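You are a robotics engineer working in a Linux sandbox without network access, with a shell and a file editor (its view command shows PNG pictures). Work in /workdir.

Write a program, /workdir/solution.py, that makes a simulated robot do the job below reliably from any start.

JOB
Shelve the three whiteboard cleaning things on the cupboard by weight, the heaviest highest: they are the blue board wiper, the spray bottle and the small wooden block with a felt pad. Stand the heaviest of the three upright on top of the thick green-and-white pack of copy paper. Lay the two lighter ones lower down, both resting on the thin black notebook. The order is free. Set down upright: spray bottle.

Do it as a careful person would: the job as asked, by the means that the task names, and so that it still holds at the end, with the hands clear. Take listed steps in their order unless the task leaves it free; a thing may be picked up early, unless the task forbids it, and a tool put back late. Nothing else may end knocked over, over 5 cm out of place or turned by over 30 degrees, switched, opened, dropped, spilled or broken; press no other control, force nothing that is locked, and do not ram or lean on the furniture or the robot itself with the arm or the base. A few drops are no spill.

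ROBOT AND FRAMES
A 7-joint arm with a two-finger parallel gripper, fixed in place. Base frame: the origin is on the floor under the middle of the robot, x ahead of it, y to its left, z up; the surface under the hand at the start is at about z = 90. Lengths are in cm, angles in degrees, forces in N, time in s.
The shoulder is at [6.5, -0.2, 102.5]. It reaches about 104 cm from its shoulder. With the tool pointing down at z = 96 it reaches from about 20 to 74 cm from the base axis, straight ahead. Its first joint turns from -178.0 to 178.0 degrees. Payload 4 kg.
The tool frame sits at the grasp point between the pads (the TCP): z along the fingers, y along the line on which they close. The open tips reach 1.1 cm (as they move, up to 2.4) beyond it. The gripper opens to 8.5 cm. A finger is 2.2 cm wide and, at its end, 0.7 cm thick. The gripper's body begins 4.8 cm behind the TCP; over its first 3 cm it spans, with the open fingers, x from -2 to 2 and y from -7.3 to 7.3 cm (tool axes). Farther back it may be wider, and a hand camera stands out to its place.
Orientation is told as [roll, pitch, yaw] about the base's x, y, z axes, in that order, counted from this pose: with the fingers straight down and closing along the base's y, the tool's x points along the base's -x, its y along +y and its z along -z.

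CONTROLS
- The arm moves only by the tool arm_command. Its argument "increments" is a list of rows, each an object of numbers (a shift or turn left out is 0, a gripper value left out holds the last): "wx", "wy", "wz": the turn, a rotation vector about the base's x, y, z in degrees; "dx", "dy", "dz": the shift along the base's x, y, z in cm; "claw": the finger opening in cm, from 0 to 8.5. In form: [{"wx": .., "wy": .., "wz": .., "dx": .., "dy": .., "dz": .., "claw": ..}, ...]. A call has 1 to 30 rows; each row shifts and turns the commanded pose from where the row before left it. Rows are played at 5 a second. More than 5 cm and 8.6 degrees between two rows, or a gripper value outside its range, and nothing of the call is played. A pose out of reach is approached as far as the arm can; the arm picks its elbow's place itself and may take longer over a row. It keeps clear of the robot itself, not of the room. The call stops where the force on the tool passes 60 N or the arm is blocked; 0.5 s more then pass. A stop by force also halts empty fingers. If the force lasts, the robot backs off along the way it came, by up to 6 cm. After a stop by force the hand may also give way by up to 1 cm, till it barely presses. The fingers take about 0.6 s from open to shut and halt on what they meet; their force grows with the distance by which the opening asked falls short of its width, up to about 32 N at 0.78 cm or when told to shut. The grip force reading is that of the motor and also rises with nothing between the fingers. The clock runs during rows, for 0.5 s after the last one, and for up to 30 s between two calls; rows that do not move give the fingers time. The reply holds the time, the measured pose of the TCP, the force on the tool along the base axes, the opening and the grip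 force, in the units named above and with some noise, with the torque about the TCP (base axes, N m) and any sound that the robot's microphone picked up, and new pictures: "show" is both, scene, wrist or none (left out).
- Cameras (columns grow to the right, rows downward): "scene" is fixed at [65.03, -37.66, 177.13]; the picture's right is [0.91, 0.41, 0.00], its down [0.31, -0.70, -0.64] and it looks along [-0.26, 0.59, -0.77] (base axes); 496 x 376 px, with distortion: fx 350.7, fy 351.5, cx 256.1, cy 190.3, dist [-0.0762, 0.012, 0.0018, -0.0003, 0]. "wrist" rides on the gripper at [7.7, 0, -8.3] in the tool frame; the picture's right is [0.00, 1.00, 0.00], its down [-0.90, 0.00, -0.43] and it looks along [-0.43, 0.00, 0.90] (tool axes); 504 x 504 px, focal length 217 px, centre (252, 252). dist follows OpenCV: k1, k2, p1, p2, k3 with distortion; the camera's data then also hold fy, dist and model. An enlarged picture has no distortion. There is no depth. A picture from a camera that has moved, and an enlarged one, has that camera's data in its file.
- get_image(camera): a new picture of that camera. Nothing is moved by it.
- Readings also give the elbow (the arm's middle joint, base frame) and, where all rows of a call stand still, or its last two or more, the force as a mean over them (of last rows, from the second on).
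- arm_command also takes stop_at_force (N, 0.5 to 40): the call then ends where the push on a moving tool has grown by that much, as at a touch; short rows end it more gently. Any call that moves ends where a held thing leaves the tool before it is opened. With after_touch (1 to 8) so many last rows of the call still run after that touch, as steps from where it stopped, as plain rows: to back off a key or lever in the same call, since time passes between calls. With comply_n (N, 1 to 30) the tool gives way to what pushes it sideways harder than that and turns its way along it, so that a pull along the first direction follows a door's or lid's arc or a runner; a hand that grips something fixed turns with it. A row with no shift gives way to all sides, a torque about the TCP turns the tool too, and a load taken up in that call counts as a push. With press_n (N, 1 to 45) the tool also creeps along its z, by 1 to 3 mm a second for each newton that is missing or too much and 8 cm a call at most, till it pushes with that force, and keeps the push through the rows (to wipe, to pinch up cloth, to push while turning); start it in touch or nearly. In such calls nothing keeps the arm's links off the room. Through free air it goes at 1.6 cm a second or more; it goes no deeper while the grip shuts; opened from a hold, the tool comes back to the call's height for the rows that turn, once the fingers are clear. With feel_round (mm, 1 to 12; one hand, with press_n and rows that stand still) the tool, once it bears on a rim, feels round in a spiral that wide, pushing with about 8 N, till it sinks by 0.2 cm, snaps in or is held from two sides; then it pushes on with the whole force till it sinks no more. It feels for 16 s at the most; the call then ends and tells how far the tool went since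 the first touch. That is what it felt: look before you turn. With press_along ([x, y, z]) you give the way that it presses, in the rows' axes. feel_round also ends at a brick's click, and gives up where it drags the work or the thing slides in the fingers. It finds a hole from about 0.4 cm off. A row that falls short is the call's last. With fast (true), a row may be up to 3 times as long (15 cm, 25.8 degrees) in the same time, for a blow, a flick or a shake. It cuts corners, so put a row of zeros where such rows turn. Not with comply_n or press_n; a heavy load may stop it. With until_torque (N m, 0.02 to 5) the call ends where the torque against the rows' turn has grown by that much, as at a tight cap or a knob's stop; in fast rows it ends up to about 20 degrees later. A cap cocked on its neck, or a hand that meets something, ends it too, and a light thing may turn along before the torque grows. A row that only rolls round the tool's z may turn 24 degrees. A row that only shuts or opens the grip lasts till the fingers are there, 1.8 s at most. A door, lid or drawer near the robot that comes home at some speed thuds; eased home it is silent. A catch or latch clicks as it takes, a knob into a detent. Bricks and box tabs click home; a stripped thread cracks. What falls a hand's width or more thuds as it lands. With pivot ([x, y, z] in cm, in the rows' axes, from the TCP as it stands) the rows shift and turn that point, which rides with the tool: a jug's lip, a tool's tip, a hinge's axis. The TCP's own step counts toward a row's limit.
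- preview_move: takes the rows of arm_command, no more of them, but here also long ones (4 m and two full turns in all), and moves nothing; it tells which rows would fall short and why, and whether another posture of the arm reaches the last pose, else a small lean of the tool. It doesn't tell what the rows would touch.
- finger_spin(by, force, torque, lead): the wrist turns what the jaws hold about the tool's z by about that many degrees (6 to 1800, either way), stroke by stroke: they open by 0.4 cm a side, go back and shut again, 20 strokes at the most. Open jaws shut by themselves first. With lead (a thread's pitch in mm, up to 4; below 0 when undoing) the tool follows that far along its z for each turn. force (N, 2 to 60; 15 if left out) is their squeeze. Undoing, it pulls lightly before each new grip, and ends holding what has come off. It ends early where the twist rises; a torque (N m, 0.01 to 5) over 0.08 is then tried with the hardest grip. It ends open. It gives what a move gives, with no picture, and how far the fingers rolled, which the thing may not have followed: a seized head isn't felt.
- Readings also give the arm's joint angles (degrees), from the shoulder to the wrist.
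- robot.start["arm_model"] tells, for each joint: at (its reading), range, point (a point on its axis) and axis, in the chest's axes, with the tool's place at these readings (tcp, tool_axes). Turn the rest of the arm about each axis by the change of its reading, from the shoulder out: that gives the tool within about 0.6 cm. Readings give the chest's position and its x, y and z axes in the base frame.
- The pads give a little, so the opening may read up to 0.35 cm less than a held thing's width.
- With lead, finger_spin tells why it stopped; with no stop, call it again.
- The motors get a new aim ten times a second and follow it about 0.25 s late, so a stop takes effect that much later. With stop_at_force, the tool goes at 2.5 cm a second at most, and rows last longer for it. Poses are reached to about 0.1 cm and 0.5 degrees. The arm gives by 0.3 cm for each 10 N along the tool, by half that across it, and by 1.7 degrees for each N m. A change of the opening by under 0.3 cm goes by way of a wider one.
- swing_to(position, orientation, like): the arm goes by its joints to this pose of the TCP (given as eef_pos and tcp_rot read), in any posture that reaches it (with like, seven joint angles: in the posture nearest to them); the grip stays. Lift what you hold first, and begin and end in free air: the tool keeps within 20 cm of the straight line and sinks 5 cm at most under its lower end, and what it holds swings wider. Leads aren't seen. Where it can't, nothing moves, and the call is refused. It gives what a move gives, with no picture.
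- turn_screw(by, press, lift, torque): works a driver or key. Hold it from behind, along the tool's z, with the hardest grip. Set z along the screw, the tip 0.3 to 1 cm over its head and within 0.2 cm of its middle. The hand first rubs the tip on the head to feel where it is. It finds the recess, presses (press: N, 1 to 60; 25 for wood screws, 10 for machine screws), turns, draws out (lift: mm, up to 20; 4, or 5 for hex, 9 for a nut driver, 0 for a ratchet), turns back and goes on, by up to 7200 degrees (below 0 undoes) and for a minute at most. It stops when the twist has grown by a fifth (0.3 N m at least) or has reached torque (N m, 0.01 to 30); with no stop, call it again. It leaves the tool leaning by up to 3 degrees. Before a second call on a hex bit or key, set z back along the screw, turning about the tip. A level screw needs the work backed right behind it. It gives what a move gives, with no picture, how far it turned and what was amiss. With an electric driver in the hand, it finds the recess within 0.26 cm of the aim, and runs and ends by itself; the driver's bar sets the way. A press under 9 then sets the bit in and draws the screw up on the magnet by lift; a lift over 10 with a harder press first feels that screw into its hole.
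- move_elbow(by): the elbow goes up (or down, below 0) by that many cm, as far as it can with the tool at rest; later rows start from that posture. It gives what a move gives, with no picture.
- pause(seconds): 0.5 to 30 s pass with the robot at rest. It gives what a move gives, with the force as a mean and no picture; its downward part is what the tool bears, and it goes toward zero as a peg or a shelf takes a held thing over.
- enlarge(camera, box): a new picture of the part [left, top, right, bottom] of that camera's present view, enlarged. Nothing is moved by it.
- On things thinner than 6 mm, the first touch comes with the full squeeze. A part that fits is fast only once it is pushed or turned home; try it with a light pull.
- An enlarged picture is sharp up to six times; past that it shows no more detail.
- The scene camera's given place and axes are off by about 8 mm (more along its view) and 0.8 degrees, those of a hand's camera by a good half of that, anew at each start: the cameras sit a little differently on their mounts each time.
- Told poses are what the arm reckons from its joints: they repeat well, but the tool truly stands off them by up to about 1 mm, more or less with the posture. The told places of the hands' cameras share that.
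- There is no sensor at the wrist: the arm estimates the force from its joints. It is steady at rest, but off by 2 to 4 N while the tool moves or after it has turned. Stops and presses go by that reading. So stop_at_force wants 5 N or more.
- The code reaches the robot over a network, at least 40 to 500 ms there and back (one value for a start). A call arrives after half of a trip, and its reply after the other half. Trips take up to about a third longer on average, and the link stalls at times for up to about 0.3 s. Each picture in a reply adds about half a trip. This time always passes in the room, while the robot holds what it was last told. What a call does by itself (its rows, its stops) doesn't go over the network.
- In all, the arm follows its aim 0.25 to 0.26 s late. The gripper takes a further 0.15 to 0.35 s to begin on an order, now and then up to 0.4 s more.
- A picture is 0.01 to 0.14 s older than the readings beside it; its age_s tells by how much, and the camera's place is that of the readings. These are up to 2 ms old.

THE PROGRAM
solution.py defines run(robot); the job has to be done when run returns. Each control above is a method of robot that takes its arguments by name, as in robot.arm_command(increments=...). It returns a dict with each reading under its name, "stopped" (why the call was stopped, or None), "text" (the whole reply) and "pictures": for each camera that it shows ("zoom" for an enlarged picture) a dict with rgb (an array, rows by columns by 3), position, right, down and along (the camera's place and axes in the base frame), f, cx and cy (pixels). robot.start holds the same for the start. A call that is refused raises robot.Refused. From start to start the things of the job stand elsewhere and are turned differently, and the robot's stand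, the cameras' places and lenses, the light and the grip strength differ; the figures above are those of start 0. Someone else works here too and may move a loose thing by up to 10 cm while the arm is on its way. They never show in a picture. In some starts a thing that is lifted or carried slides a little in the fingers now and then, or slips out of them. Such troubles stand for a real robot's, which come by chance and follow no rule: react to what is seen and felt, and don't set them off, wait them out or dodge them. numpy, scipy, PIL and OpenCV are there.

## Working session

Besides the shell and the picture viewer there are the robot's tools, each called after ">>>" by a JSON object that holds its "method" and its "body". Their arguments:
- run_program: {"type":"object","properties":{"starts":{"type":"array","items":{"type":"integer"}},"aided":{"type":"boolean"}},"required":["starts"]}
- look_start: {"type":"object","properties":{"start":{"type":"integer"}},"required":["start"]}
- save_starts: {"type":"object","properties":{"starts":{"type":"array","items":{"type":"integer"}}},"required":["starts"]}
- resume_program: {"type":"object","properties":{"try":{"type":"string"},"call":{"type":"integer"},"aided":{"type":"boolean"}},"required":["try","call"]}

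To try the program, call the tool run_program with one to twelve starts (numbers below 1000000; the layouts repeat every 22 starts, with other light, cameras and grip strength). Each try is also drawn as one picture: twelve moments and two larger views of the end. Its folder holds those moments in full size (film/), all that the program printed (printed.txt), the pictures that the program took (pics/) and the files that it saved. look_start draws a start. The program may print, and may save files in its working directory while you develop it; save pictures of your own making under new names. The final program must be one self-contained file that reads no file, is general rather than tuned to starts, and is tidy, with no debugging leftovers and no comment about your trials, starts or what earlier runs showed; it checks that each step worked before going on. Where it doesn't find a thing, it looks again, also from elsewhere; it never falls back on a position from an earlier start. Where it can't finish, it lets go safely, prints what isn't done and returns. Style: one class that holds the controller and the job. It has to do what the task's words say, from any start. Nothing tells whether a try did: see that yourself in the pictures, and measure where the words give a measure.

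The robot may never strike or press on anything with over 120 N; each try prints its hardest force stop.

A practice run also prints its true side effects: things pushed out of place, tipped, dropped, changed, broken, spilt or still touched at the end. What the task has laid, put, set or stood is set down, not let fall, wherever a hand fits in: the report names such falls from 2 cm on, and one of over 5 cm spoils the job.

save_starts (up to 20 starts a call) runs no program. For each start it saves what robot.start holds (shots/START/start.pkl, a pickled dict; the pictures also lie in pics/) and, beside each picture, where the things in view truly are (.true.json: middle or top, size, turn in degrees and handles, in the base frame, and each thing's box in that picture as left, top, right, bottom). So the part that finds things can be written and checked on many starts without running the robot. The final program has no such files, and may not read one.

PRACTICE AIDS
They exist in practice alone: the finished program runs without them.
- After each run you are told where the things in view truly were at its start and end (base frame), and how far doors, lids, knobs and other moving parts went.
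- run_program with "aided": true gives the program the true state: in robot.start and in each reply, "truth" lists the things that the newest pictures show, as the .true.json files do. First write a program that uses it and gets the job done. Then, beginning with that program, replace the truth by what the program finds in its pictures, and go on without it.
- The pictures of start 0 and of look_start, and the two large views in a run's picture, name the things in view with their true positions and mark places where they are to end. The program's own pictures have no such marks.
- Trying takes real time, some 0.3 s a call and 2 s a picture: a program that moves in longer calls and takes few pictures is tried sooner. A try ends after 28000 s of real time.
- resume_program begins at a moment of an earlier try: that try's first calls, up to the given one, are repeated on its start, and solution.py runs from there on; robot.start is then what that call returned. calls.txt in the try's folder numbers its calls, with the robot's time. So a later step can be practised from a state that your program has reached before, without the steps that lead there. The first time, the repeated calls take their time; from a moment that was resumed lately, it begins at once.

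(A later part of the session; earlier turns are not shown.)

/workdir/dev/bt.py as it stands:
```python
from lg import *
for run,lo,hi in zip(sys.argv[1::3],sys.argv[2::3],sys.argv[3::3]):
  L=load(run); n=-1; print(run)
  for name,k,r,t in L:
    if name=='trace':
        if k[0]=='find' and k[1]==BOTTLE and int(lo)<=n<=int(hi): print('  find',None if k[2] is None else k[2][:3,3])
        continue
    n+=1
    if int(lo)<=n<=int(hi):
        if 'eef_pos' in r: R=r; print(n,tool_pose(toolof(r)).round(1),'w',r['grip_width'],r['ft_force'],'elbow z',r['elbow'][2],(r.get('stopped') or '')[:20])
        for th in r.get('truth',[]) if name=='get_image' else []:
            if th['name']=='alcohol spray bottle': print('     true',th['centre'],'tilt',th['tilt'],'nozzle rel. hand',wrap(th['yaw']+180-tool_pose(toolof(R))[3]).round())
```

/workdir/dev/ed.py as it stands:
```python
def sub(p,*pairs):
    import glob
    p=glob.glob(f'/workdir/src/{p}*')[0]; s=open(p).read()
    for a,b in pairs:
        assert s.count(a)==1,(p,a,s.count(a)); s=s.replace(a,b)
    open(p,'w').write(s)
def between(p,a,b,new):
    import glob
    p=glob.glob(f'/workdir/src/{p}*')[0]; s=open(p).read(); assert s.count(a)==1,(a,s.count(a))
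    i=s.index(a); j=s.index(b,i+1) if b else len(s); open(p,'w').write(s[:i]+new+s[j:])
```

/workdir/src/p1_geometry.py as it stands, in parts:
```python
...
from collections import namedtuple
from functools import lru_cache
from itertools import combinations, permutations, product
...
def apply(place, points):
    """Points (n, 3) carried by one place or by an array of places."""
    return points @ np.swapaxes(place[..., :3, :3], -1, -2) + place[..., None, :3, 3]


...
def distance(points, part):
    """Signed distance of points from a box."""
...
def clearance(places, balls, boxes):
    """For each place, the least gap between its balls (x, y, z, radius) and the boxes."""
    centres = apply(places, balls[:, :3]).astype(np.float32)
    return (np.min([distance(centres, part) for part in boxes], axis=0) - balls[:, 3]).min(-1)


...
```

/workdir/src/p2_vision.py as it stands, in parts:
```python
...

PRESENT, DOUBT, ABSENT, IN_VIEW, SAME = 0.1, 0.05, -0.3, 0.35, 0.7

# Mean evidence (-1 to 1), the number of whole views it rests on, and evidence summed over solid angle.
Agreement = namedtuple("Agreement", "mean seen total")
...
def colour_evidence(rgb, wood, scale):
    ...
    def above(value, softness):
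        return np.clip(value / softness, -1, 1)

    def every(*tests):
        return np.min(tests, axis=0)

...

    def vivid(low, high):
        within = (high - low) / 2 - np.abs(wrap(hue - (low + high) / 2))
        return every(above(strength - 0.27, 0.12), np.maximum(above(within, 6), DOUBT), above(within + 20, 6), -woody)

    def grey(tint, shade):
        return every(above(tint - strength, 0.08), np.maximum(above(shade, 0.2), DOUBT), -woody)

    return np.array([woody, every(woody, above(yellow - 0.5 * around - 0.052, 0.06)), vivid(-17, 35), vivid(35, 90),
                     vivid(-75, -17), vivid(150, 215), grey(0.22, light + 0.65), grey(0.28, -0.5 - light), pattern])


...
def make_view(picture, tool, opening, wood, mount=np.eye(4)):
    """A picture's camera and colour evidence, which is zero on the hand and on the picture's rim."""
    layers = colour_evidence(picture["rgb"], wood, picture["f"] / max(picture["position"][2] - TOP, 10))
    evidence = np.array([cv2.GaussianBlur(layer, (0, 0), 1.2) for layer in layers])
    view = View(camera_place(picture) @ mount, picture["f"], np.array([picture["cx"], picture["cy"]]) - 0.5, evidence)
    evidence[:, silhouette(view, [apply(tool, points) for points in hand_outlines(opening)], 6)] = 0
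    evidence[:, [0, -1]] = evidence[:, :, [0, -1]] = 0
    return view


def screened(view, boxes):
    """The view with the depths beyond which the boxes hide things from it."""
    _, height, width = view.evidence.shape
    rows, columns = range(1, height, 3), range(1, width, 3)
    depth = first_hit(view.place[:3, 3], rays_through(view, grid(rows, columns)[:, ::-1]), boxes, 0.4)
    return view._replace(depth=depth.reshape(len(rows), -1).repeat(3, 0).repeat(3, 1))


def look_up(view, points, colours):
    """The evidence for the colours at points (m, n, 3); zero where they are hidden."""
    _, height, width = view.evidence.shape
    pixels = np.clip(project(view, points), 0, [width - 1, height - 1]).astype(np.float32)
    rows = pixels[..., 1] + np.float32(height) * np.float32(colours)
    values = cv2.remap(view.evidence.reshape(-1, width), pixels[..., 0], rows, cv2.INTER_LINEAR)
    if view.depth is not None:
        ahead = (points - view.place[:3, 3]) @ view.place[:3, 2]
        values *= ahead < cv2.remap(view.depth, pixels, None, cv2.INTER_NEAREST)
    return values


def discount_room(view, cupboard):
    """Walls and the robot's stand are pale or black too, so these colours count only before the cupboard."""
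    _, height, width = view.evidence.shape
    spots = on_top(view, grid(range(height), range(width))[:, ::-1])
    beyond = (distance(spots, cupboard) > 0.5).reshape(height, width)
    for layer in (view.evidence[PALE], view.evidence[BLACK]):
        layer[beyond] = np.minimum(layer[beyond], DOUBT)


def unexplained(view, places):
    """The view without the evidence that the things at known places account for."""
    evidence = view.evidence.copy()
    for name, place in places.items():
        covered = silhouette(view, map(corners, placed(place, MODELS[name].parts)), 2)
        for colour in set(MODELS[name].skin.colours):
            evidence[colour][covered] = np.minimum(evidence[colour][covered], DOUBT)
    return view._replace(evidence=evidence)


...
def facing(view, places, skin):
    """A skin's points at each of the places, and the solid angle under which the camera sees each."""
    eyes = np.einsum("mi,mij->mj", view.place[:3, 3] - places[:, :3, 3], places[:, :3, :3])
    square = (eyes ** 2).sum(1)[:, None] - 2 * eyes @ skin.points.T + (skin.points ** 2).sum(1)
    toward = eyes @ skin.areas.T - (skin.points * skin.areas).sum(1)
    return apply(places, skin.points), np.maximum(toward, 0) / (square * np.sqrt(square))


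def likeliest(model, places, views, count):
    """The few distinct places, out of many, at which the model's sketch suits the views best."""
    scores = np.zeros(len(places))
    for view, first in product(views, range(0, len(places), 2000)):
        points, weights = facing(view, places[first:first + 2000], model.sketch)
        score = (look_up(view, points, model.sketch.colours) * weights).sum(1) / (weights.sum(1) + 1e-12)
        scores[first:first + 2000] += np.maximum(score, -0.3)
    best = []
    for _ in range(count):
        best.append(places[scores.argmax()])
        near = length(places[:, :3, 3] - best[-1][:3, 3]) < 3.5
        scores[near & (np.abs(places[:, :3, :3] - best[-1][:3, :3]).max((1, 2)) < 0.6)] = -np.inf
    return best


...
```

```bash
cd /workdir; ls -la --time-style=full-iso runs/015_start*/film.png runs/015_start32/ runs/015_start32/pics | tail -90; cat runs/015_start32/pics/$(ls runs/015_start32/pics | grep json | tail -1); free -m
```

```text
-rw-r--r-- 1 agent agent  989899 1970-01-01 00:00:00.000000000 +0000 runs/015_start22/film.png
-rw-r--r-- 1 agent agent  979697 1970-01-01 00:00:00.000000000 +0000 runs/015_start26/film.png
-rw-r--r-- 1 agent agent 1052315 1970-01-01 00:00:00.000000000 +0000 runs/015_start28/film.png
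-rw-r--r-- 1 agent agent  988636 1970-01-01 00:00:00.000000000 +0000 runs/015_start29/film.png
-rw-r--r-- 1 agent agent 1057466 1970-01-01 00:00:00.000000000 +0000 runs/015_start32/film.png
-rw-r--r-- 1 agent agent  997536 1970-01-01 00:00:00.000000000 +0000 runs/015_start33/film.png
-rw-r--r-- 1 agent agent  984485 1970-01-01 00:00:00.000000000 +0000 runs/015_start39/film.png
-rw-r--r-- 1 agent agent 1048677 1970-01-01 00:00:00.000000000 +0000 runs/015_start41/film.png
-rw-r--r-- 1 agent agent 1028677 1970-01-01 00:00:00.000000000 +0000 runs/015_start47/film.png
-rw-r--r-- 1 agent agent  979130 1970-01-01 00:00:00.000000000 +0000 runs/015_start49/film.png
-rw-r--r-- 1 agent agent  937043 1970-01-01 00:00:00.000000000 +0000 runs/015_start59/film.png
-rw-r--r-- 1 agent agent  953536 1970-01-01 00:00:00.000000000 +0000 runs/015_start71/film.png

runs/015_start32/:
total 1124
drwxr-xr-x  4 agent agent    4096 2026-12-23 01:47:09.323498077 +0000 .
drwxr-xr-x 76 agent agent    4096 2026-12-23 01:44:00.991506535 +0000 ..
-rw-r--r--  1 agent agent    1360 1970-01-01 00:00:00.000000000 +0000 calls.txt
drwxr-xr-x  2 agent agent    4096 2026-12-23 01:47:08.647498108 +0000 film
-rw-r--r--  1 agent agent 1057466 1970-01-01 00:00:00.000000000 +0000 film.png
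drwxr-xr-x  2 agent agent    4096 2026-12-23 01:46:30.870232681 +0000 pics
-rw-r--r--  1 agent agent       0 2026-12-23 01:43:42.603507361 +0000 printed.txt
-rw-r--r--  1 agent agent   68036 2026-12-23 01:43:42.216202504 +0000 solution.py

runs/015_start32/pics:
total 7724
drwxr-xr-x 2 agent agent   4096 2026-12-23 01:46:30.870232681 +0000 .
drwxr-xr-x 4 agent agent   4096 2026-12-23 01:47:09.323498077 +0000 ..
-rw-r--r-- 1 agent agent    272 1970-01-01 00:00:00.000000000 +0000 000_scene.json
-rw-r--r-- 1 agent agent 285085 1970-01-01 00:00:00.000000000 +0000 000_scene.png
-rw-r--r-- 1 agent agent    194 1970-01-01 00:00:00.000000000 +0000 000_wrist.json
-rw-r--r-- 1 agent agent 301048 1970-01-01 00:00:00.000000000 +0000 000_wrist.png
-rw-r--r-- 1 agent agent    193 1970-01-01 00:00:00.000000000 +0000 001_wrist.json
-rw-r--r-- 1 agent agent 298553 1970-01-01 00:00:00.000000000 +0000 001_wrist.png
-rw-r--r-- 1 agent agent    200 1970-01-01 00:00:00.000000000 +0000 005_wrist.json
-rw-r--r-- 1 agent agent 296065 1970-01-01 00:00:00.000000000 +0000 005_wrist.png
-rw-r--r-- 1 agent agent    200 1970-01-01 00:00:00.000000000 +0000 007_wrist.json
-rw-r--r-- 1 agent agent 300398 1970-01-01 00:00:00.000000000 +0000 007_wrist.png
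-rw-r--r-- 1 agent agent    201 1970-01-01 00:00:00.000000000 +0000 010_wrist.json
-rw-r--r-- 1 agent agent 293984 1970-01-01 00:00:00.000000000 +0000 010_wrist.png
-rw-r--r-- 1 agent agent    196 1970-01-01 00:00:00.000000000 +0000 012_wrist.json
-rw-r--r-- 1 agent agent 305680 1970-01-01 00:00:00.000000000 +0000 012_wrist.png
-rw-r--r-- 1 agent agent    199 1970-01-01 00:00:00.000000000 +0000 016_wrist.json
-rw-r--r-- 1 agent agent 274233 1970-01-01 00:00:00.000000000 +0000 016_wrist.png
-rw-r--r-- 1 agent agent    198 1970-01-01 00:00:00.000000000 +0000 019_wrist.json
-rw-r--r-- 1 agent agent 261054 1970-01-01 00:00:00.000000000 +0000 019_wrist.png
-rw-r--r-- 1 agent agent    198 1970-01-01 00:00:00.000000000 +0000 021_wrist.json
-rw-r--r-- 1 agent agent 259087 1970-01-01 00:00:00.000000000 +0000 021_wrist.png
-rw-r--r-- 1 agent agent    200 1970-01-01 00:00:00.000000000 +0000 024_wrist.json
-rw-r--r-- 1 agent agent 255064 1970-01-01 00:00:00.000000000 +0000 024_wrist.png
-rw-r--r-- 1 agent agent    197 1970-01-01 00:00:00.000000000 +0000 026_wrist.json
-rw-r--r-- 1 agent agent 254150 1970-01-01 00:00:00.000000000 +0000 026_wrist.png
-rw-r--r-- 1 agent agent    200 1970-01-01 00:00:00.000000000 +0000 029_wrist.json
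-rw-r--r-- 1 agent agent 250713 1970-01-01 00:00:00.000000000 +0000 029_wrist.png
-rw-r--r-- 1 agent agent    196 1970-01-01 00:00:00.000000000 +0000 034_wrist.json
-rw-r--r-- 1 agent agent 264023 1970-01-01 00:00:00.000000000 +0000 034_wrist.png
-rw-r--r-- 1 agent agent    199 1970-01-01 00:00:00.000000000 +0000 036_wrist.json
-rw-r--r-- 1 agent agent 267645 1970-01-01 00:00:00.000000000 +0000 036_wrist.png
-rw-r--r-- 1 agent agent    197 1970-01-01 00:00:00.000000000 +0000 040_wrist.json
-rw-r--r-- 1 agent agent 263701 1970-01-01 00:00:00.000000000 +0000 040_wrist.png
-rw-r--r-- 1 agent agent    201 1970-01-01 00:00:00.000000000 +0000 046_wrist.json
-rw-r--r-- 1 agent agent 271105 1970-01-01 00:00:00.000000000 +0000 046_wrist.png
-rw-r--r-- 1 agent agent    199 1970-01-01 00:00:00.000000000 +0000 051_wrist.json
-rw-r--r-- 1 agent agent 283803 1970-01-01 00:00:00.000000000 +0000 051_wrist.png
-rw-r--r-- 1 agent agent    197 1970-01-01 00:00:00.000000000 +0000 053_wrist.json
-rw-r--r-- 1 agent agent 276709 1970-01-01 00:00:00.000000000 +0000 053_wrist.png
-rw-r--r-- 1 agent agent    198 1970-01-01 00:00:00.000000000 +0000 056_wrist.json
-rw-r--r-- 1 agent agent 292889 1970-01-01 00:00:00.000000000 +0000 056_wrist.png
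-rw-r--r-- 1 agent agent    199 1970-01-01 00:00:00.000000000 +0000 058_wrist.json
-rw-r--r-- 1 agent agent 281144 1970-01-01 00:00:00.000000000 +0000 058_wrist.png
-rw-r--r-- 1 agent agent    197 1970-01-01 00:00:00.000000000 +0000 061_wrist.json
-rw-r--r-- 1 agent agent 278206 1970-01-01 00:00:00.000000000 +0000 061_wrist.png
-rw-r--r-- 1 agent agent    197 1970-01-01 00:00:00.000000000 +0000 063_wrist.json
-rw-r--r-- 1 agent agent 269840 1970-01-01 00:00:00.000000000 +0000 063_wrist.png
-rw-r--r-- 1 agent agent    197 1970-01-01 00:00:00.000000000 +0000 066_wrist.json
-rw-r--r-- 1 agent agent 261129 1970-01-01 00:00:00.000000000 +0000 066_wrist.png
-rw-r--r-- 1 agent agent    197 1970-01-01 00:00:00.000000000 +0000 071_wrist.json
-rw-r--r-- 1 agent agent 272064 1970-01-01 00:00:00.000000000 +0000 071_wrist.png
-rw-r--r-- 1 agent agent    198 1970-01-01 00:00:00.000000000 +0000 073_wrist.json
-rw-r--r-- 1 agent agent 272419 1970-01-01 00:00:00.000000000 +0000 073_wrist.png
-rw-r--r-- 1 agent agent    197 1970-01-01 00:00:00.000000000 +0000 076_wrist.json
-rw-r--r-- 1 agent agent 268886 1970-01-01 00:00:00.000000000 +0000 076_wrist.png
-rw-r--r-- 1 agent agent    198 1970-01-01 00:00:00.000000000 +0000 082_wrist.json
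-rw-r--r-- 1 agent agent 272304 1970-01-01 00:00:00.000000000 +0000 082_wrist.png
{"position": [39.7, 33.33, 112.34], "right": [-0.7003, -0.7138, -0.0012], "down": [-0.6736, 0.6615, -0.3297], "along": [0.2361, -0.23, -0.9441], "f": 217.4, "cx": 252.0, "cy": 252.0, "age_s": 0.024}               total        used        free      shared  buff/cache   available
Mem:            3984         353        3030          13         825        3631
Swap:              0           0           0
```

View /workdir/runs/015_start32/film.png

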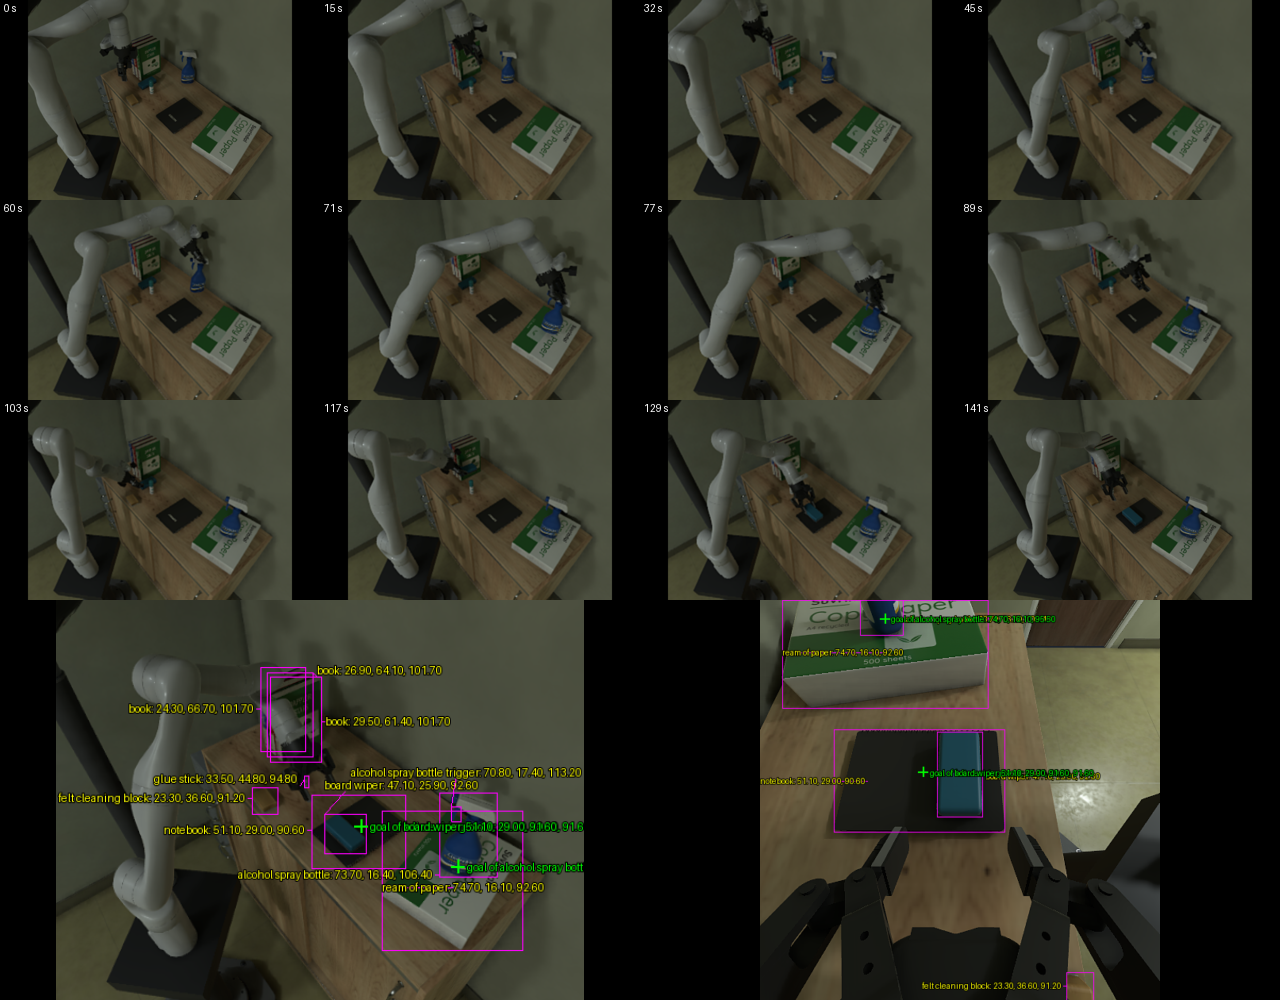

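```bash
cd /workdir/dev && cp -r ../src ../src_bak015 && python3 - <<'E'
from ed import *
sub('p1',('from functools import lru_cache','from functools import lru_cache, reduce'),
('''    centres = apply(places, balls[:, :3]).astype(np.float32)
    return (np.min([distance(centres, part) for part in boxes], axis=0) - balls[:, 3]).min(-1)
''','''    flat, gaps = np.float32(places).reshape(-1, 4, 4), []
    for some in np.array_split(flat, len(flat) // 400 + 1):
        centres = apply(some, np.float32(balls[:, :3]))
        gaps.append((reduce(np.minimum, (distance(centres, part) for part in boxes)) - balls[:, 3]).min(-1))
    return np.concatenate(gaps).reshape(places.shape[:-2])
'''))
sub('p2',('''0.35, 0.7
''','''0.35, 0.7
LEVELS = 8000  # Views keep their evidence as small integers, so many to the unit.
'''),
('''    evidence = np.array([cv2.GaussianBlur(layer, (0, 0), 1.2) for layer in layers])
''','''    evidence = np.array([np.int16(LEVELS * cv2.GaussianBlur(layer, (0, 0), 1.2)) for layer in layers])
'''),
('''    return np.array([woody, every(woody, above(yellow - 0.5 * around - 0.052, 0.06)), vivid(-17, 35), vivid(35, 90),
                     vivid(-75, -17), vivid(150, 215), grey(0.22, light + 0.65), grey(0.28, -0.5 - light), pattern])
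''','''    return [woody, every(woody, above(yellow - 0.5 * around - 0.052, 0.06)), vivid(-17, 35), vivid(35, 90),
            vivid(-75, -17), vivid(150, 215), grey(0.22, light + 0.65), grey(0.28, -0.5 - light), pattern]
'''),
('''cv2.INTER_NEAREST)
    return values
''','''cv2.INTER_NEAREST)
    return values / np.float32(LEVELS)
'''),
('np.minimum(layer[beyond], DOUBT)','np.minimum(layer[beyond], DOUBT * LEVELS)'),
('np.minimum(evidence[colour][covered], DOUBT)','np.minimum(evidence[colour][covered], DOUBT * LEVELS)'),
('''    for view, first in product(views, range(0, len(places), 2000)):
        points, weights = facing(view, places[first:first + 2000], model.sketch)
''','''    for view, some in product(views, np.array_split(np.arange(len(places)), len(places) // 1000 + 1)):
        points, weights = facing(view, places[some], model.sketch)
'''),
('scores[first:first + 2000] +=','scores[some] +='))
E
python3 mem.py
```

```text
base ['99248', '48744']
grip spray bottle 2 MB 0.4s ['100396', '48816']
grip board wiper 21 MB 1.7s ['123396', '52484']
grip felt block 22 MB 3.6s ['123396', '56980']
route 2 MB 0.7s ['123396', '56988']
log 33 MB 0.0s ['135100', '82800']
015_start29 cpu 30 note 0.7@88 pack 1.5@21 book 0.5@95 glue 0.5@97 | 
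replay 188 MB 26.1s ['302784', '231156']
```

```bash
cd /workdir/dev && python3 - <<'E'
from ed import *
sub('p2',('depth.reshape(len(rows), -1).repeat(3, 0).repeat(3, 1))','depth.reshape(len(rows), -1))'),
('cv2.remap(view.depth, pixels, None','cv2.remap(view.depth, (pixels - 1) / 3, None'),
('"""The view with the depths beyond which the boxes hide things from it."""','"""The view with the depths, at every third pixel, beyond which the boxes hide things from it."""'))
E
python3 lg.py 015_start33 8 135; python3 bt.py 015_start33 8 40
```

```text
8 get_image 
9 arm_c 8  t16 [ 24.3  40.  126.   65.1   0.2  15. ] w 8.52 fz 3.0 
10 get_image 
   find pack of copy paper (array([62.17, 20.5 , 90.  ]), np.float64(1.0), array([ 0.07, -0.4 , -0.49]))
   find notebook (array([42.23, 44.49, 90.  ]), np.float64(1.0), array([-0.17,  0.09, -0.33]))
   find books (array([12.55, 64.33, 90.  ]), np.float64(1.0), array([-0.17,  0.23, -0.27]))
   find spray bottle (array([23.19, 52.79, 90.  ]), np.float64(1.0), array([-0.21, -0.21,  1.82]))
   find board wiper (array([ 5.7 , 45.14, 90.  ]), np.float64(1.0), array([-0.2 , -0.26, -1.  ]))
   find glue stick (array([19.11, 44.7 , 90.  ]), np.float64(1.0), array([-0.19, -0.1 ,  0.13]))
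   find felt block (array([22.08, 36.19, 90.  ]), np.float64(1.0), array([-0.12,  0.29, -0.05]))
   grip spray bottle [ 23.2  52.8 111.4 226.8   0.  -25. ] [8.4 2.4 5.8]
11 arm_c 2 claw t30 [ 24.3  40.  126.   65.1   0.2  15. ] w 8.52 fz 2.5 
12 arm_c 26  t36 [ 17.3  42.2 117.5 183.6   0.7   7.3] w 8.52 fz 1.1 
13 get_image 
14 arm_c 16  t41 [ 20.2  49.7 120.4 226.8   0.1 -25.1] w 8.52 fz -2.2 
15 get_image 
16 arm_c 6 G t44 [ 20.9  50.5 118.2 226.8   0.1 -25.1] w 8.52 fz 1.6 
17 get_image 
18 arm_c 5 G t47 [ 21.4  51.  115.9 226.2   0.1 -25.1] w 8.52 fz -1.3 
19 get_image 
20 arm_c 5 G t50 [ 21.9  51.5 113.7 226.3   0.1 -25.1] w 8.52 fz 1.1 
21 get_image 
22 arm_c 5 G t53 [ 22.2  51.8 111.4 225.8   0.1 -25.1] w 8.52 fz -0.7 
23 get_image 
24 arm_c 2 claw t56 [ 22.2  51.8 111.4 225.7  -0.  -25.1] w 2.41 fz -0.6 
25 arm_c 7  t58 [ 22.2  51.8 114.9 225.8   0.1 -24.9] w 2.41 fz -7.5 
   release spray bottle [ 62.4  20.5 116.6 168.5   0.  -25. ] [ 6.4  2.4 -0. ]
26 arm_c 26  t62 [ 27.8  47.6 116.2 215.5  -0.3 -25. ] w 0.0 fz -0.3 stopped in row 11: the held thing left the tool; the command
27 arm_c 11  t65 [ 24.3  45.2 125.4 215.6  -0.3 -25. ] w 0.0 fz -0.3 
28 get_image 
29 arm_c 26  t72 [ 15.8  39.3 112.4 124.4   8.2   0.7] w 0.0 fz 2.4 
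30 get_image 
31 arm_c 17  t77 [ 19.8  46.  128.1  73.6  -0.1  24.1] w 0.0 fz 3.1 
32 get_image 
33 arm_c 2 claw t80 [ 19.8  46.  128.1  73.6  -0.1  24.1] w 8.52 fz 3.1 
34 arm_c 9  t83 [ 39.2  34.6 128.   46.4   0.   24. ] w 8.52 fz 3.0 
35 get_image 
36 arm_c 6  t86 [ 45.8  23.4 128.1  30.7  -0.3  24. ] w 8.52 fz 3.5 
37 get_image 
38 arm_c 6  t89 [ 52.3  12.2 128.   15.1  -0.1  23.9] w 8.52 fz 3.0 
39 get_image 
   find spray bottle (array([22.34, 43.95, 93.86]), np.float64(-0.1), array([-9.6 , -5.83, -0.81]))
   grip spray bottle [ 34.9  51.5  93.7 211.2   7.1  -9. ] [ 3.8  2.7 -1.5]
40 arm_c 2 claw t107 [ 52.3  12.2 128.1  14.7  -0.2  23.9] w 3.83 fz 3.2 
41 arm_c 16  t111 [ 45.8  25.5 119.8  80.2   2.3  12.9] w 3.83 fz 2.8 
42 get_image 
43 arm_c 16  t117 [ 39.3  38.6 111.6 145.8   4.6   2.2] w 3.83 fz 1.8 
44 get_image 
45 arm_c 16  t124 [ 32.9  51.9 103.4 211.5   7.2  -8.8] w 3.83 fz -1.0 
46 get_image 
47 arm_c 7 G t128 [ 32.6  52.6 100.7 212.4  14.1 -10.1] w 3.83 fz 1.0 
48 get_image 
49 arm_c 5 G t133 [ 33.2  52.5  98.4 212.3  16.  -10.5] w 3.83 fz 0.2 
50 get_image 
51 arm_c 5 G t138 [ 34.   52.3  96.  211.6  16.5 -10.6] w 3.83 fz 0.0 
52 get_image 
53 arm_c 6 G t142 [ 34.8  51.8  93.6 212.1  18.2 -10.7] w 3.83 fz -1.0 
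54 get_image 
55 arm_c 2 claw t146 [ 34.7  51.8  93.6 212.1  18.6 -10.9] w 2.79 fz -1.2 
56 arm_c 2  t147 [ 34.6  51.6  94.7 210.2  18.7 -15.8] w 2.79 fz -5.2 
57 arm_c 2  t148 [ 34.3  51.3  96.2 207.7  18.5 -21.4] w 2.79 fz -5.5 
58 arm_c 3  t150 [ 33.9  51.   97.4 205.6  18.2 -26.3] w 2.79 fz -5.2 
59 arm_c 3  t151 [ 33.5  50.4  98.6 202.8  18.1 -31.4] w 2.79 fz -4.2 
60 arm_c 3  t152 [ 33.   49.9  99.7 199.6  17.5 -36.9] w 2.79 fz -5.1 
61 arm_c 3  t153 [ 32.5  49.2 100.7 196.3  16.9 -41.7] w 2.79 fz -4.2 
62 arm_c 3  t155 [ 31.8  48.5 101.7 192.7  16.2 -46.8] w 2.79 fz -3.3 
63 arm_c 3  t156 [ 31.2  47.7 102.5 188.7  15.1 -52. ] w 2.79 fz -4.3 
64 arm_c 3  t157 [ 30.2  46.9 103.4 184.6  14.7 -57.1] w 2.79 fz -4.1 
65 arm_c 7  t159 [ 30.3  47.  106.9 184.6  14.5 -57. ] w 2.79 fz -5.9 
   release spray bottle [  62.6   21.3  109.8  174.6    0.3 -105.1] [ 4.2  2.7 -0.9]
66 arm_c 23  t165 [ 46.8  34.6 112.4 187.6   7.4 -80.8] w 2.79 fz -4.7 
67 get_image 
68 arm_c 22  t171 [  62.6   21.5  113.3  174.6    0.6 -105.1] w 2.79 fz -4.5 
69 get_image 
70 arm_c 19 G t175 [  62.6   21.4  110.   174.6    0.4 -105.6] w 2.79 fz -3.9 stopped in row 16: the force on the tool changed by as much 
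71 arm_c 6 G t176 [  62.6   21.4  110.   174.6    0.4 -105.6] w 2.79 fz -2.9 stopped in row 3: the force on the tool changed by as much a
72 arm_c 2 claw t178 [  62.6   21.5  110.1  174.7    0.6 -104.9] w 4.24 fz 0.4 
73 arm_c 4  t179 [  62.5   21.3  108.9  174.8    0.3 -104.5] w 4.24 fz 1.2 
74 arm_c 2 claw t181 [  62.6   21.3  108.8  174.5    0.6 -104.7] w 8.52 fz -2.1 
75 arm_c 11  t184 [  53.    22.3  106.2  174.6    0.5 -104.7] w 8.52 fz -1.6 
76 get_image 
   grip board wiper [ 5.8 45.1 92.5 85.4  0.  10. ] [8.5 5.2 6. ]
77 arm_c 2 claw t187 [  53.    22.3  106.2  174.5    0.5 -104.7] w 8.52 fz -1.4 
78 arm_c 14  t190 [ 37.2  29.3 105.  145.2   0.2 -65.9] w 8.52 fz 1.2 
79 get_image 
   find pack of copy paper None
   find spray bottle (array([50.05, 25.06, 90.  ]), np.float64(1.0), array([  9.79,  -4.92, 122.1 ]))
80 arm_c 14  t195 [ 21.4  36.4 103.7 115.4   0.2 -27.9] w 8.52 fz 1.5 
81 get_image 
82 arm_c 14  t199 [  5.7  43.4 102.4  85.6   0.   10.9] w 8.52 fz 1.9 
83 get_image 
84 arm_c 6 G t201 [ 5.7 43.9 99.8 86.2  0.1 10.8] w 8.52 fz 0.3 
85 get_image 
86 arm_c 5 G t203 [ 5.7 44.4 97.4 86.2  0.1 10.8] w 8.52 fz 1.2 
87 get_image 
88 arm_c 5 G t206 [ 5.8 44.8 95.  86.2  0.1 10.8] w 8.52 fz -1.2 
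89 get_image 
90 arm_c 5 G t208 [ 5.7 45.3 92.5 86.1  0.1 10.8] w 8.52 fz 0.0 
91 get_image 
92 arm_c 2 claw t210 [ 5.7 45.2 92.6 86.1  0.1 10.9] w 5.2 fz 0.1 
93 arm_c 7  t213 [ 5.7 45.3 96.1 86.1  0.1 10.9] w 5.2 fz -0.1 
   release board wiper [ 38.   41.6  93.8 -41.7   0.   10. ] [ 7.2  5.2 -0.5]
94 arm_c 14  t217 [ 15.3  37.   97.9 118.7   0.   10.4] w 5.2 fz -0.6 
95 get_image 
96 arm_c 14  t221 [ 24.8  28.8  99.6 151.1   0.1  10.7] w 5.2 fz -0.1 
97 get_image 
98 arm_c 26  t227 [31.4 35.2 98.5 55.1  0.  10.8] w 5.2 fz 1.9 
99 get_image 
100 arm_c 26  t234 [ 37.9  41.6  97.4 -41.4  -0.1  10.5] w 5.2 fz 0.5 
101 get_image 
102 arm_c 19 G t237 [ 37.9  41.7  94.9 -41.4  -0.1  10.4] w 5.2 fz 0.8 stopped in row 13: the force on the tool changed by as much 
103 arm_c 10 G t238 [ 37.9  41.6  94.9 -41.3  -0.1  10.4] w 5.2 fz 1.0 stopped in row 4: the force on the tool changed by as much a
104 arm_c 2 claw t240 [ 37.9  41.6  94.9 -41.3  -0.1  10.4] w 7.2 fz 0.1 
105 arm_c 11  t243 [ 36.6  42.8 104.7 -41.3  -0.2  10.4] w 7.2 fz -0.3 
106 get_image 
107 arm_c 12  t247 [ 26.2  41.2 114.9  16.9  -0.    9.7] w 7.2 fz -0.4 
108 get_image 
   find spray bottle (array([40.06, 29.86, 90.  ]), np.float64(1.0), array([-0.11, -0.12,  4.76]))
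109 arm_c 12  t251 [ 15.8  39.7 125.   75.5  -0.1   8.4] w 7.2 fz -1.6 
110 get_image 
111 arm_c 2 claw t254 [ 15.8  39.7 125.   75.9  -0.1   8.3] w 8.48 fz -1.1 
112 arm_c 5  t256 [ 27.   35.1 125.   59.    0.1   8.3] w 8.48 fz 0.1 
113 get_image 
114 arm_c 9  t259 [ 42.2  18.9 125.   27.2   0.1   8.1] w 8.48 fz 1.0 
115 get_image 
   find pack of copy paper (array([62.22, 20.38, 90.  ]), np.float64(1.0), array([ 0.12, -0.52, -0.41]))
   grip spray bottle [ 40.   29.8 111.4  34.6   0.   25. ] [8.4 2.4 5.8]
116 arm_c 2 claw t263 [ 42.2  19.  125.   27.3   0.1   8.1] w 8.48 fz 0.8 
117 arm_c 5  t265 [ 36.4  27.4 120.5  34.3   0.   24.9] w 8.48 fz -0.5 
118 get_image 
119 arm_c 6 G t268 [ 37.2  28.2 118.2  30.4   0.3  25.1] w 8.48 fz 0.8 
120 get_image 
121 arm_c 6 G t271 [ 38.1  28.7 115.9  29.9   0.3  25. ] w 8.48 fz -0.2 
122 get_image 
123 arm_c 6 G t273 [ 39.   29.3 113.6  29.9   0.3  25. ] w 8.48 fz 1.0 
124 get_image 
125 arm_c 5 G t276 [ 40.   29.9 111.3  29.9   0.3  25. ] w 8.48 fz -1.4 
126 get_image 
127 arm_c 2 claw t279 [ 40.   29.9 111.4  29.9   0.3  25.1] w 2.41 fz -1.1 
128 arm_c 7  t281 [ 40.   29.9 114.8  29.9   0.3  25.1] w 2.41 fz -7.9 
   release spray bottle [ 62.2  20.5 116.6   3.5   0.   25. ] [ 6.4  2.4 -0. ]
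129 arm_c 6  t283 [ 41.3  27.6 119.8  37.2   0.5  25.4] w 2.41 fz -6.0 
130 get_image 
131 arm_c 24  t289 [ 62.2  20.5 120.    3.6   0.2  25.3] w 2.41 fz -5.9 
132 get_image 
133 arm_c 19 G t294 [ 62.2  20.5 117.2   3.6   0.2  25.3] w 2.41 fz -2.5 stopped in row 15: the force on the tool changed by as much 
134 arm_c 8 G t295 [ 62.1  20.5 117.2   3.5   0.1  25.3] w 2.41 fz -2.1 stopped in row 4: the force on the tool changed by as much a
135 arm_c 2 claw t297 [ 62.1  20.5 117.2   3.5   0.1  25.3] w 6.36 fz 0.0 
015_start33Traceback (most recent call last):
  File "/workdir/dev/bt.py", line 12, in <module>
    if th['name']=='alcohol spray bottle': print('     true',th['centre'],'tilt',th['tilt'],'nozzle rel. hand',wrap(th['yaw']+180-tool_pose(toolof(R))[3]).round())
                                                                                                                                                   ^
NameError: name 'R' is not defined. Did you mean: 'r'?
```

```bash
cd /workdir/dev && cat show.py bt.py; python3 bt.py 015_start33 66 84 2>&1 | tail -30; python3 show.py 015_start33 15 19 23 69 76 79
```

```text
from lg import *
from viz import label,draw,dots
def states(L):
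    n=-1; out={}; S=None; pend=[]
    for name,k,r,t in L:
        if name=='trace':
            S=r
            for p in pend: out[p]=out[p][:2]+(S,)
            pend=[]; continue
        n+=1
        if 'eef_pos' in r: R=r
        if name=='get_image': out[n]=(r['pictures']['wrist'],R,S); pend.append(n)
    return out
if __name__=='__main__':
  ims=[]
  for a in sys.argv[1:]:
    if not a.isdigit(): St=states(load(a)); continue
    p,R,S=St[int(a)]; v=make_view(p,toolof(R),R['grip_width'],S['wood'],S['mount']); discount_room(v,Box(*S['cupboard']))
    im=p['rgb'].copy(); lb=label(v)
    for k,pl in S['places'].items(): draw(lb,v,k,pl)
    ims.append(np.vstack([im,lb]))
  out=np.hstack(ims); cv2.imwrite('/workdir/my/viz.png',cv2.resize(out,None,fx=min(1,1500/out.shape[1]),fy=min(1,1500/out.shape[1]),interpolation=cv2.INTER_AREA)[...,::-1])
from lg import *
for run,lo,hi in zip(sys.argv[1::3],sys.argv[2::3],sys.argv[3::3]):
  L=load(run); n=-1; print(run)
  for name,k,r,t in L:
    if name=='trace':
        if k[0]=='find' and k[1]==BOTTLE and int(lo)<=n<=int(hi): print('  find',None if k[2] is None else k[2][:3,3])
        continue
    n+=1
    if int(lo)<=n<=int(hi):
        if 'eef_pos' in r: R=r; print(n,tool_pose(toolof(r)).round(1),'w',r['grip_width'],r['ft_force'],'elbow z',r['elbow'][2],(r.get('stopped') or '')[:20])
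        for th in r.get('truth',[]) if name=='get_image' else []:
            if th['name']=='alcohol spray bottle': print('     true',th['centre'],'tilt',th['tilt'],'nozzle rel. hand',wrap(th['yaw']+180-tool_pose(toolof(R))[3]).round())
015_start33
66 [ 46.8  34.6 112.4 187.6   7.4 -80.8] w 2.79 [0.5, -0.5, -4.7] elbow z 142.28 
     true [47.4, 35.1, 108.5] tilt 7 nozzle rel. hand -72.0
68 [  62.6   21.5  113.3  174.6    0.6 -105.1] w 2.79 [1.1, -0.3, -4.5] elbow z 134.9 
     true [64.6, 22.1, 109.8] tilt 18 nozzle rel. hand -73.0
70 [  62.6   21.4  110.   174.6    0.4 -105.6] w 2.79 [1.2, -0.6, -3.9] elbow z 132.1 stopped in row 16: t
71 [  62.6   21.4  110.   174.6    0.4 -105.6] w 2.79 [0.4, 0.0, -2.9] elbow z 132.1 stopped in row 3: th
72 [  62.6   21.5  110.1  174.7    0.6 -104.9] w 4.24 [-0.8, 0.5, 0.4] elbow z 132.5 
73 [  62.5   21.3  108.9  174.8    0.3 -104.5] w 4.24 [-0.3, 1.1, 1.2] elbow z 131.7 
74 [  62.6   21.3  108.8  174.5    0.6 -104.7] w 8.52 [0.6, 0.0, -2.1] elbow z 131.59 
75 [  53.    22.3  106.2  174.6    0.5 -104.7] w 8.52 [-0.1, 0.4, -1.6] elbow z 129.71 
     true [52.9, 25.0, 104.0] tilt 50 nozzle rel. hand -88.0
77 [  53.    22.3  106.2  174.5    0.5 -104.7] w 8.52 [-0.3, 0.4, -1.4] elbow z 129.71 
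78 [ 37.2  29.3 105.  145.2   0.2 -65.9] w 8.52 [0.1, 0.0, 1.2] elbow z 137.8 
     true [41.0, 30.4, 101.2] tilt 0 nozzle rel. hand -115.0
  find [50.05 25.06 90.  ]
80 [ 21.4  36.4 103.7 115.4   0.2 -27.9] w 8.52 [2.6, -1.7, 1.5] elbow z 139.11 
     true [40.9, 30.4, 101.2] tilt 0 nozzle rel. hand -85.0
82 [  5.7  43.4 102.4  85.6   0.   10.9] w 8.52 [3.9, -1.1, 1.9] elbow z 143.59 
     true [40.9, 30.4, 101.2] tilt 0 nozzle rel. hand -56.0
84 [ 5.7 43.9 99.8 86.2  0.1 10.8] w 8.52 [0.1, -0.4, 0.3] elbow z 143.33 
```

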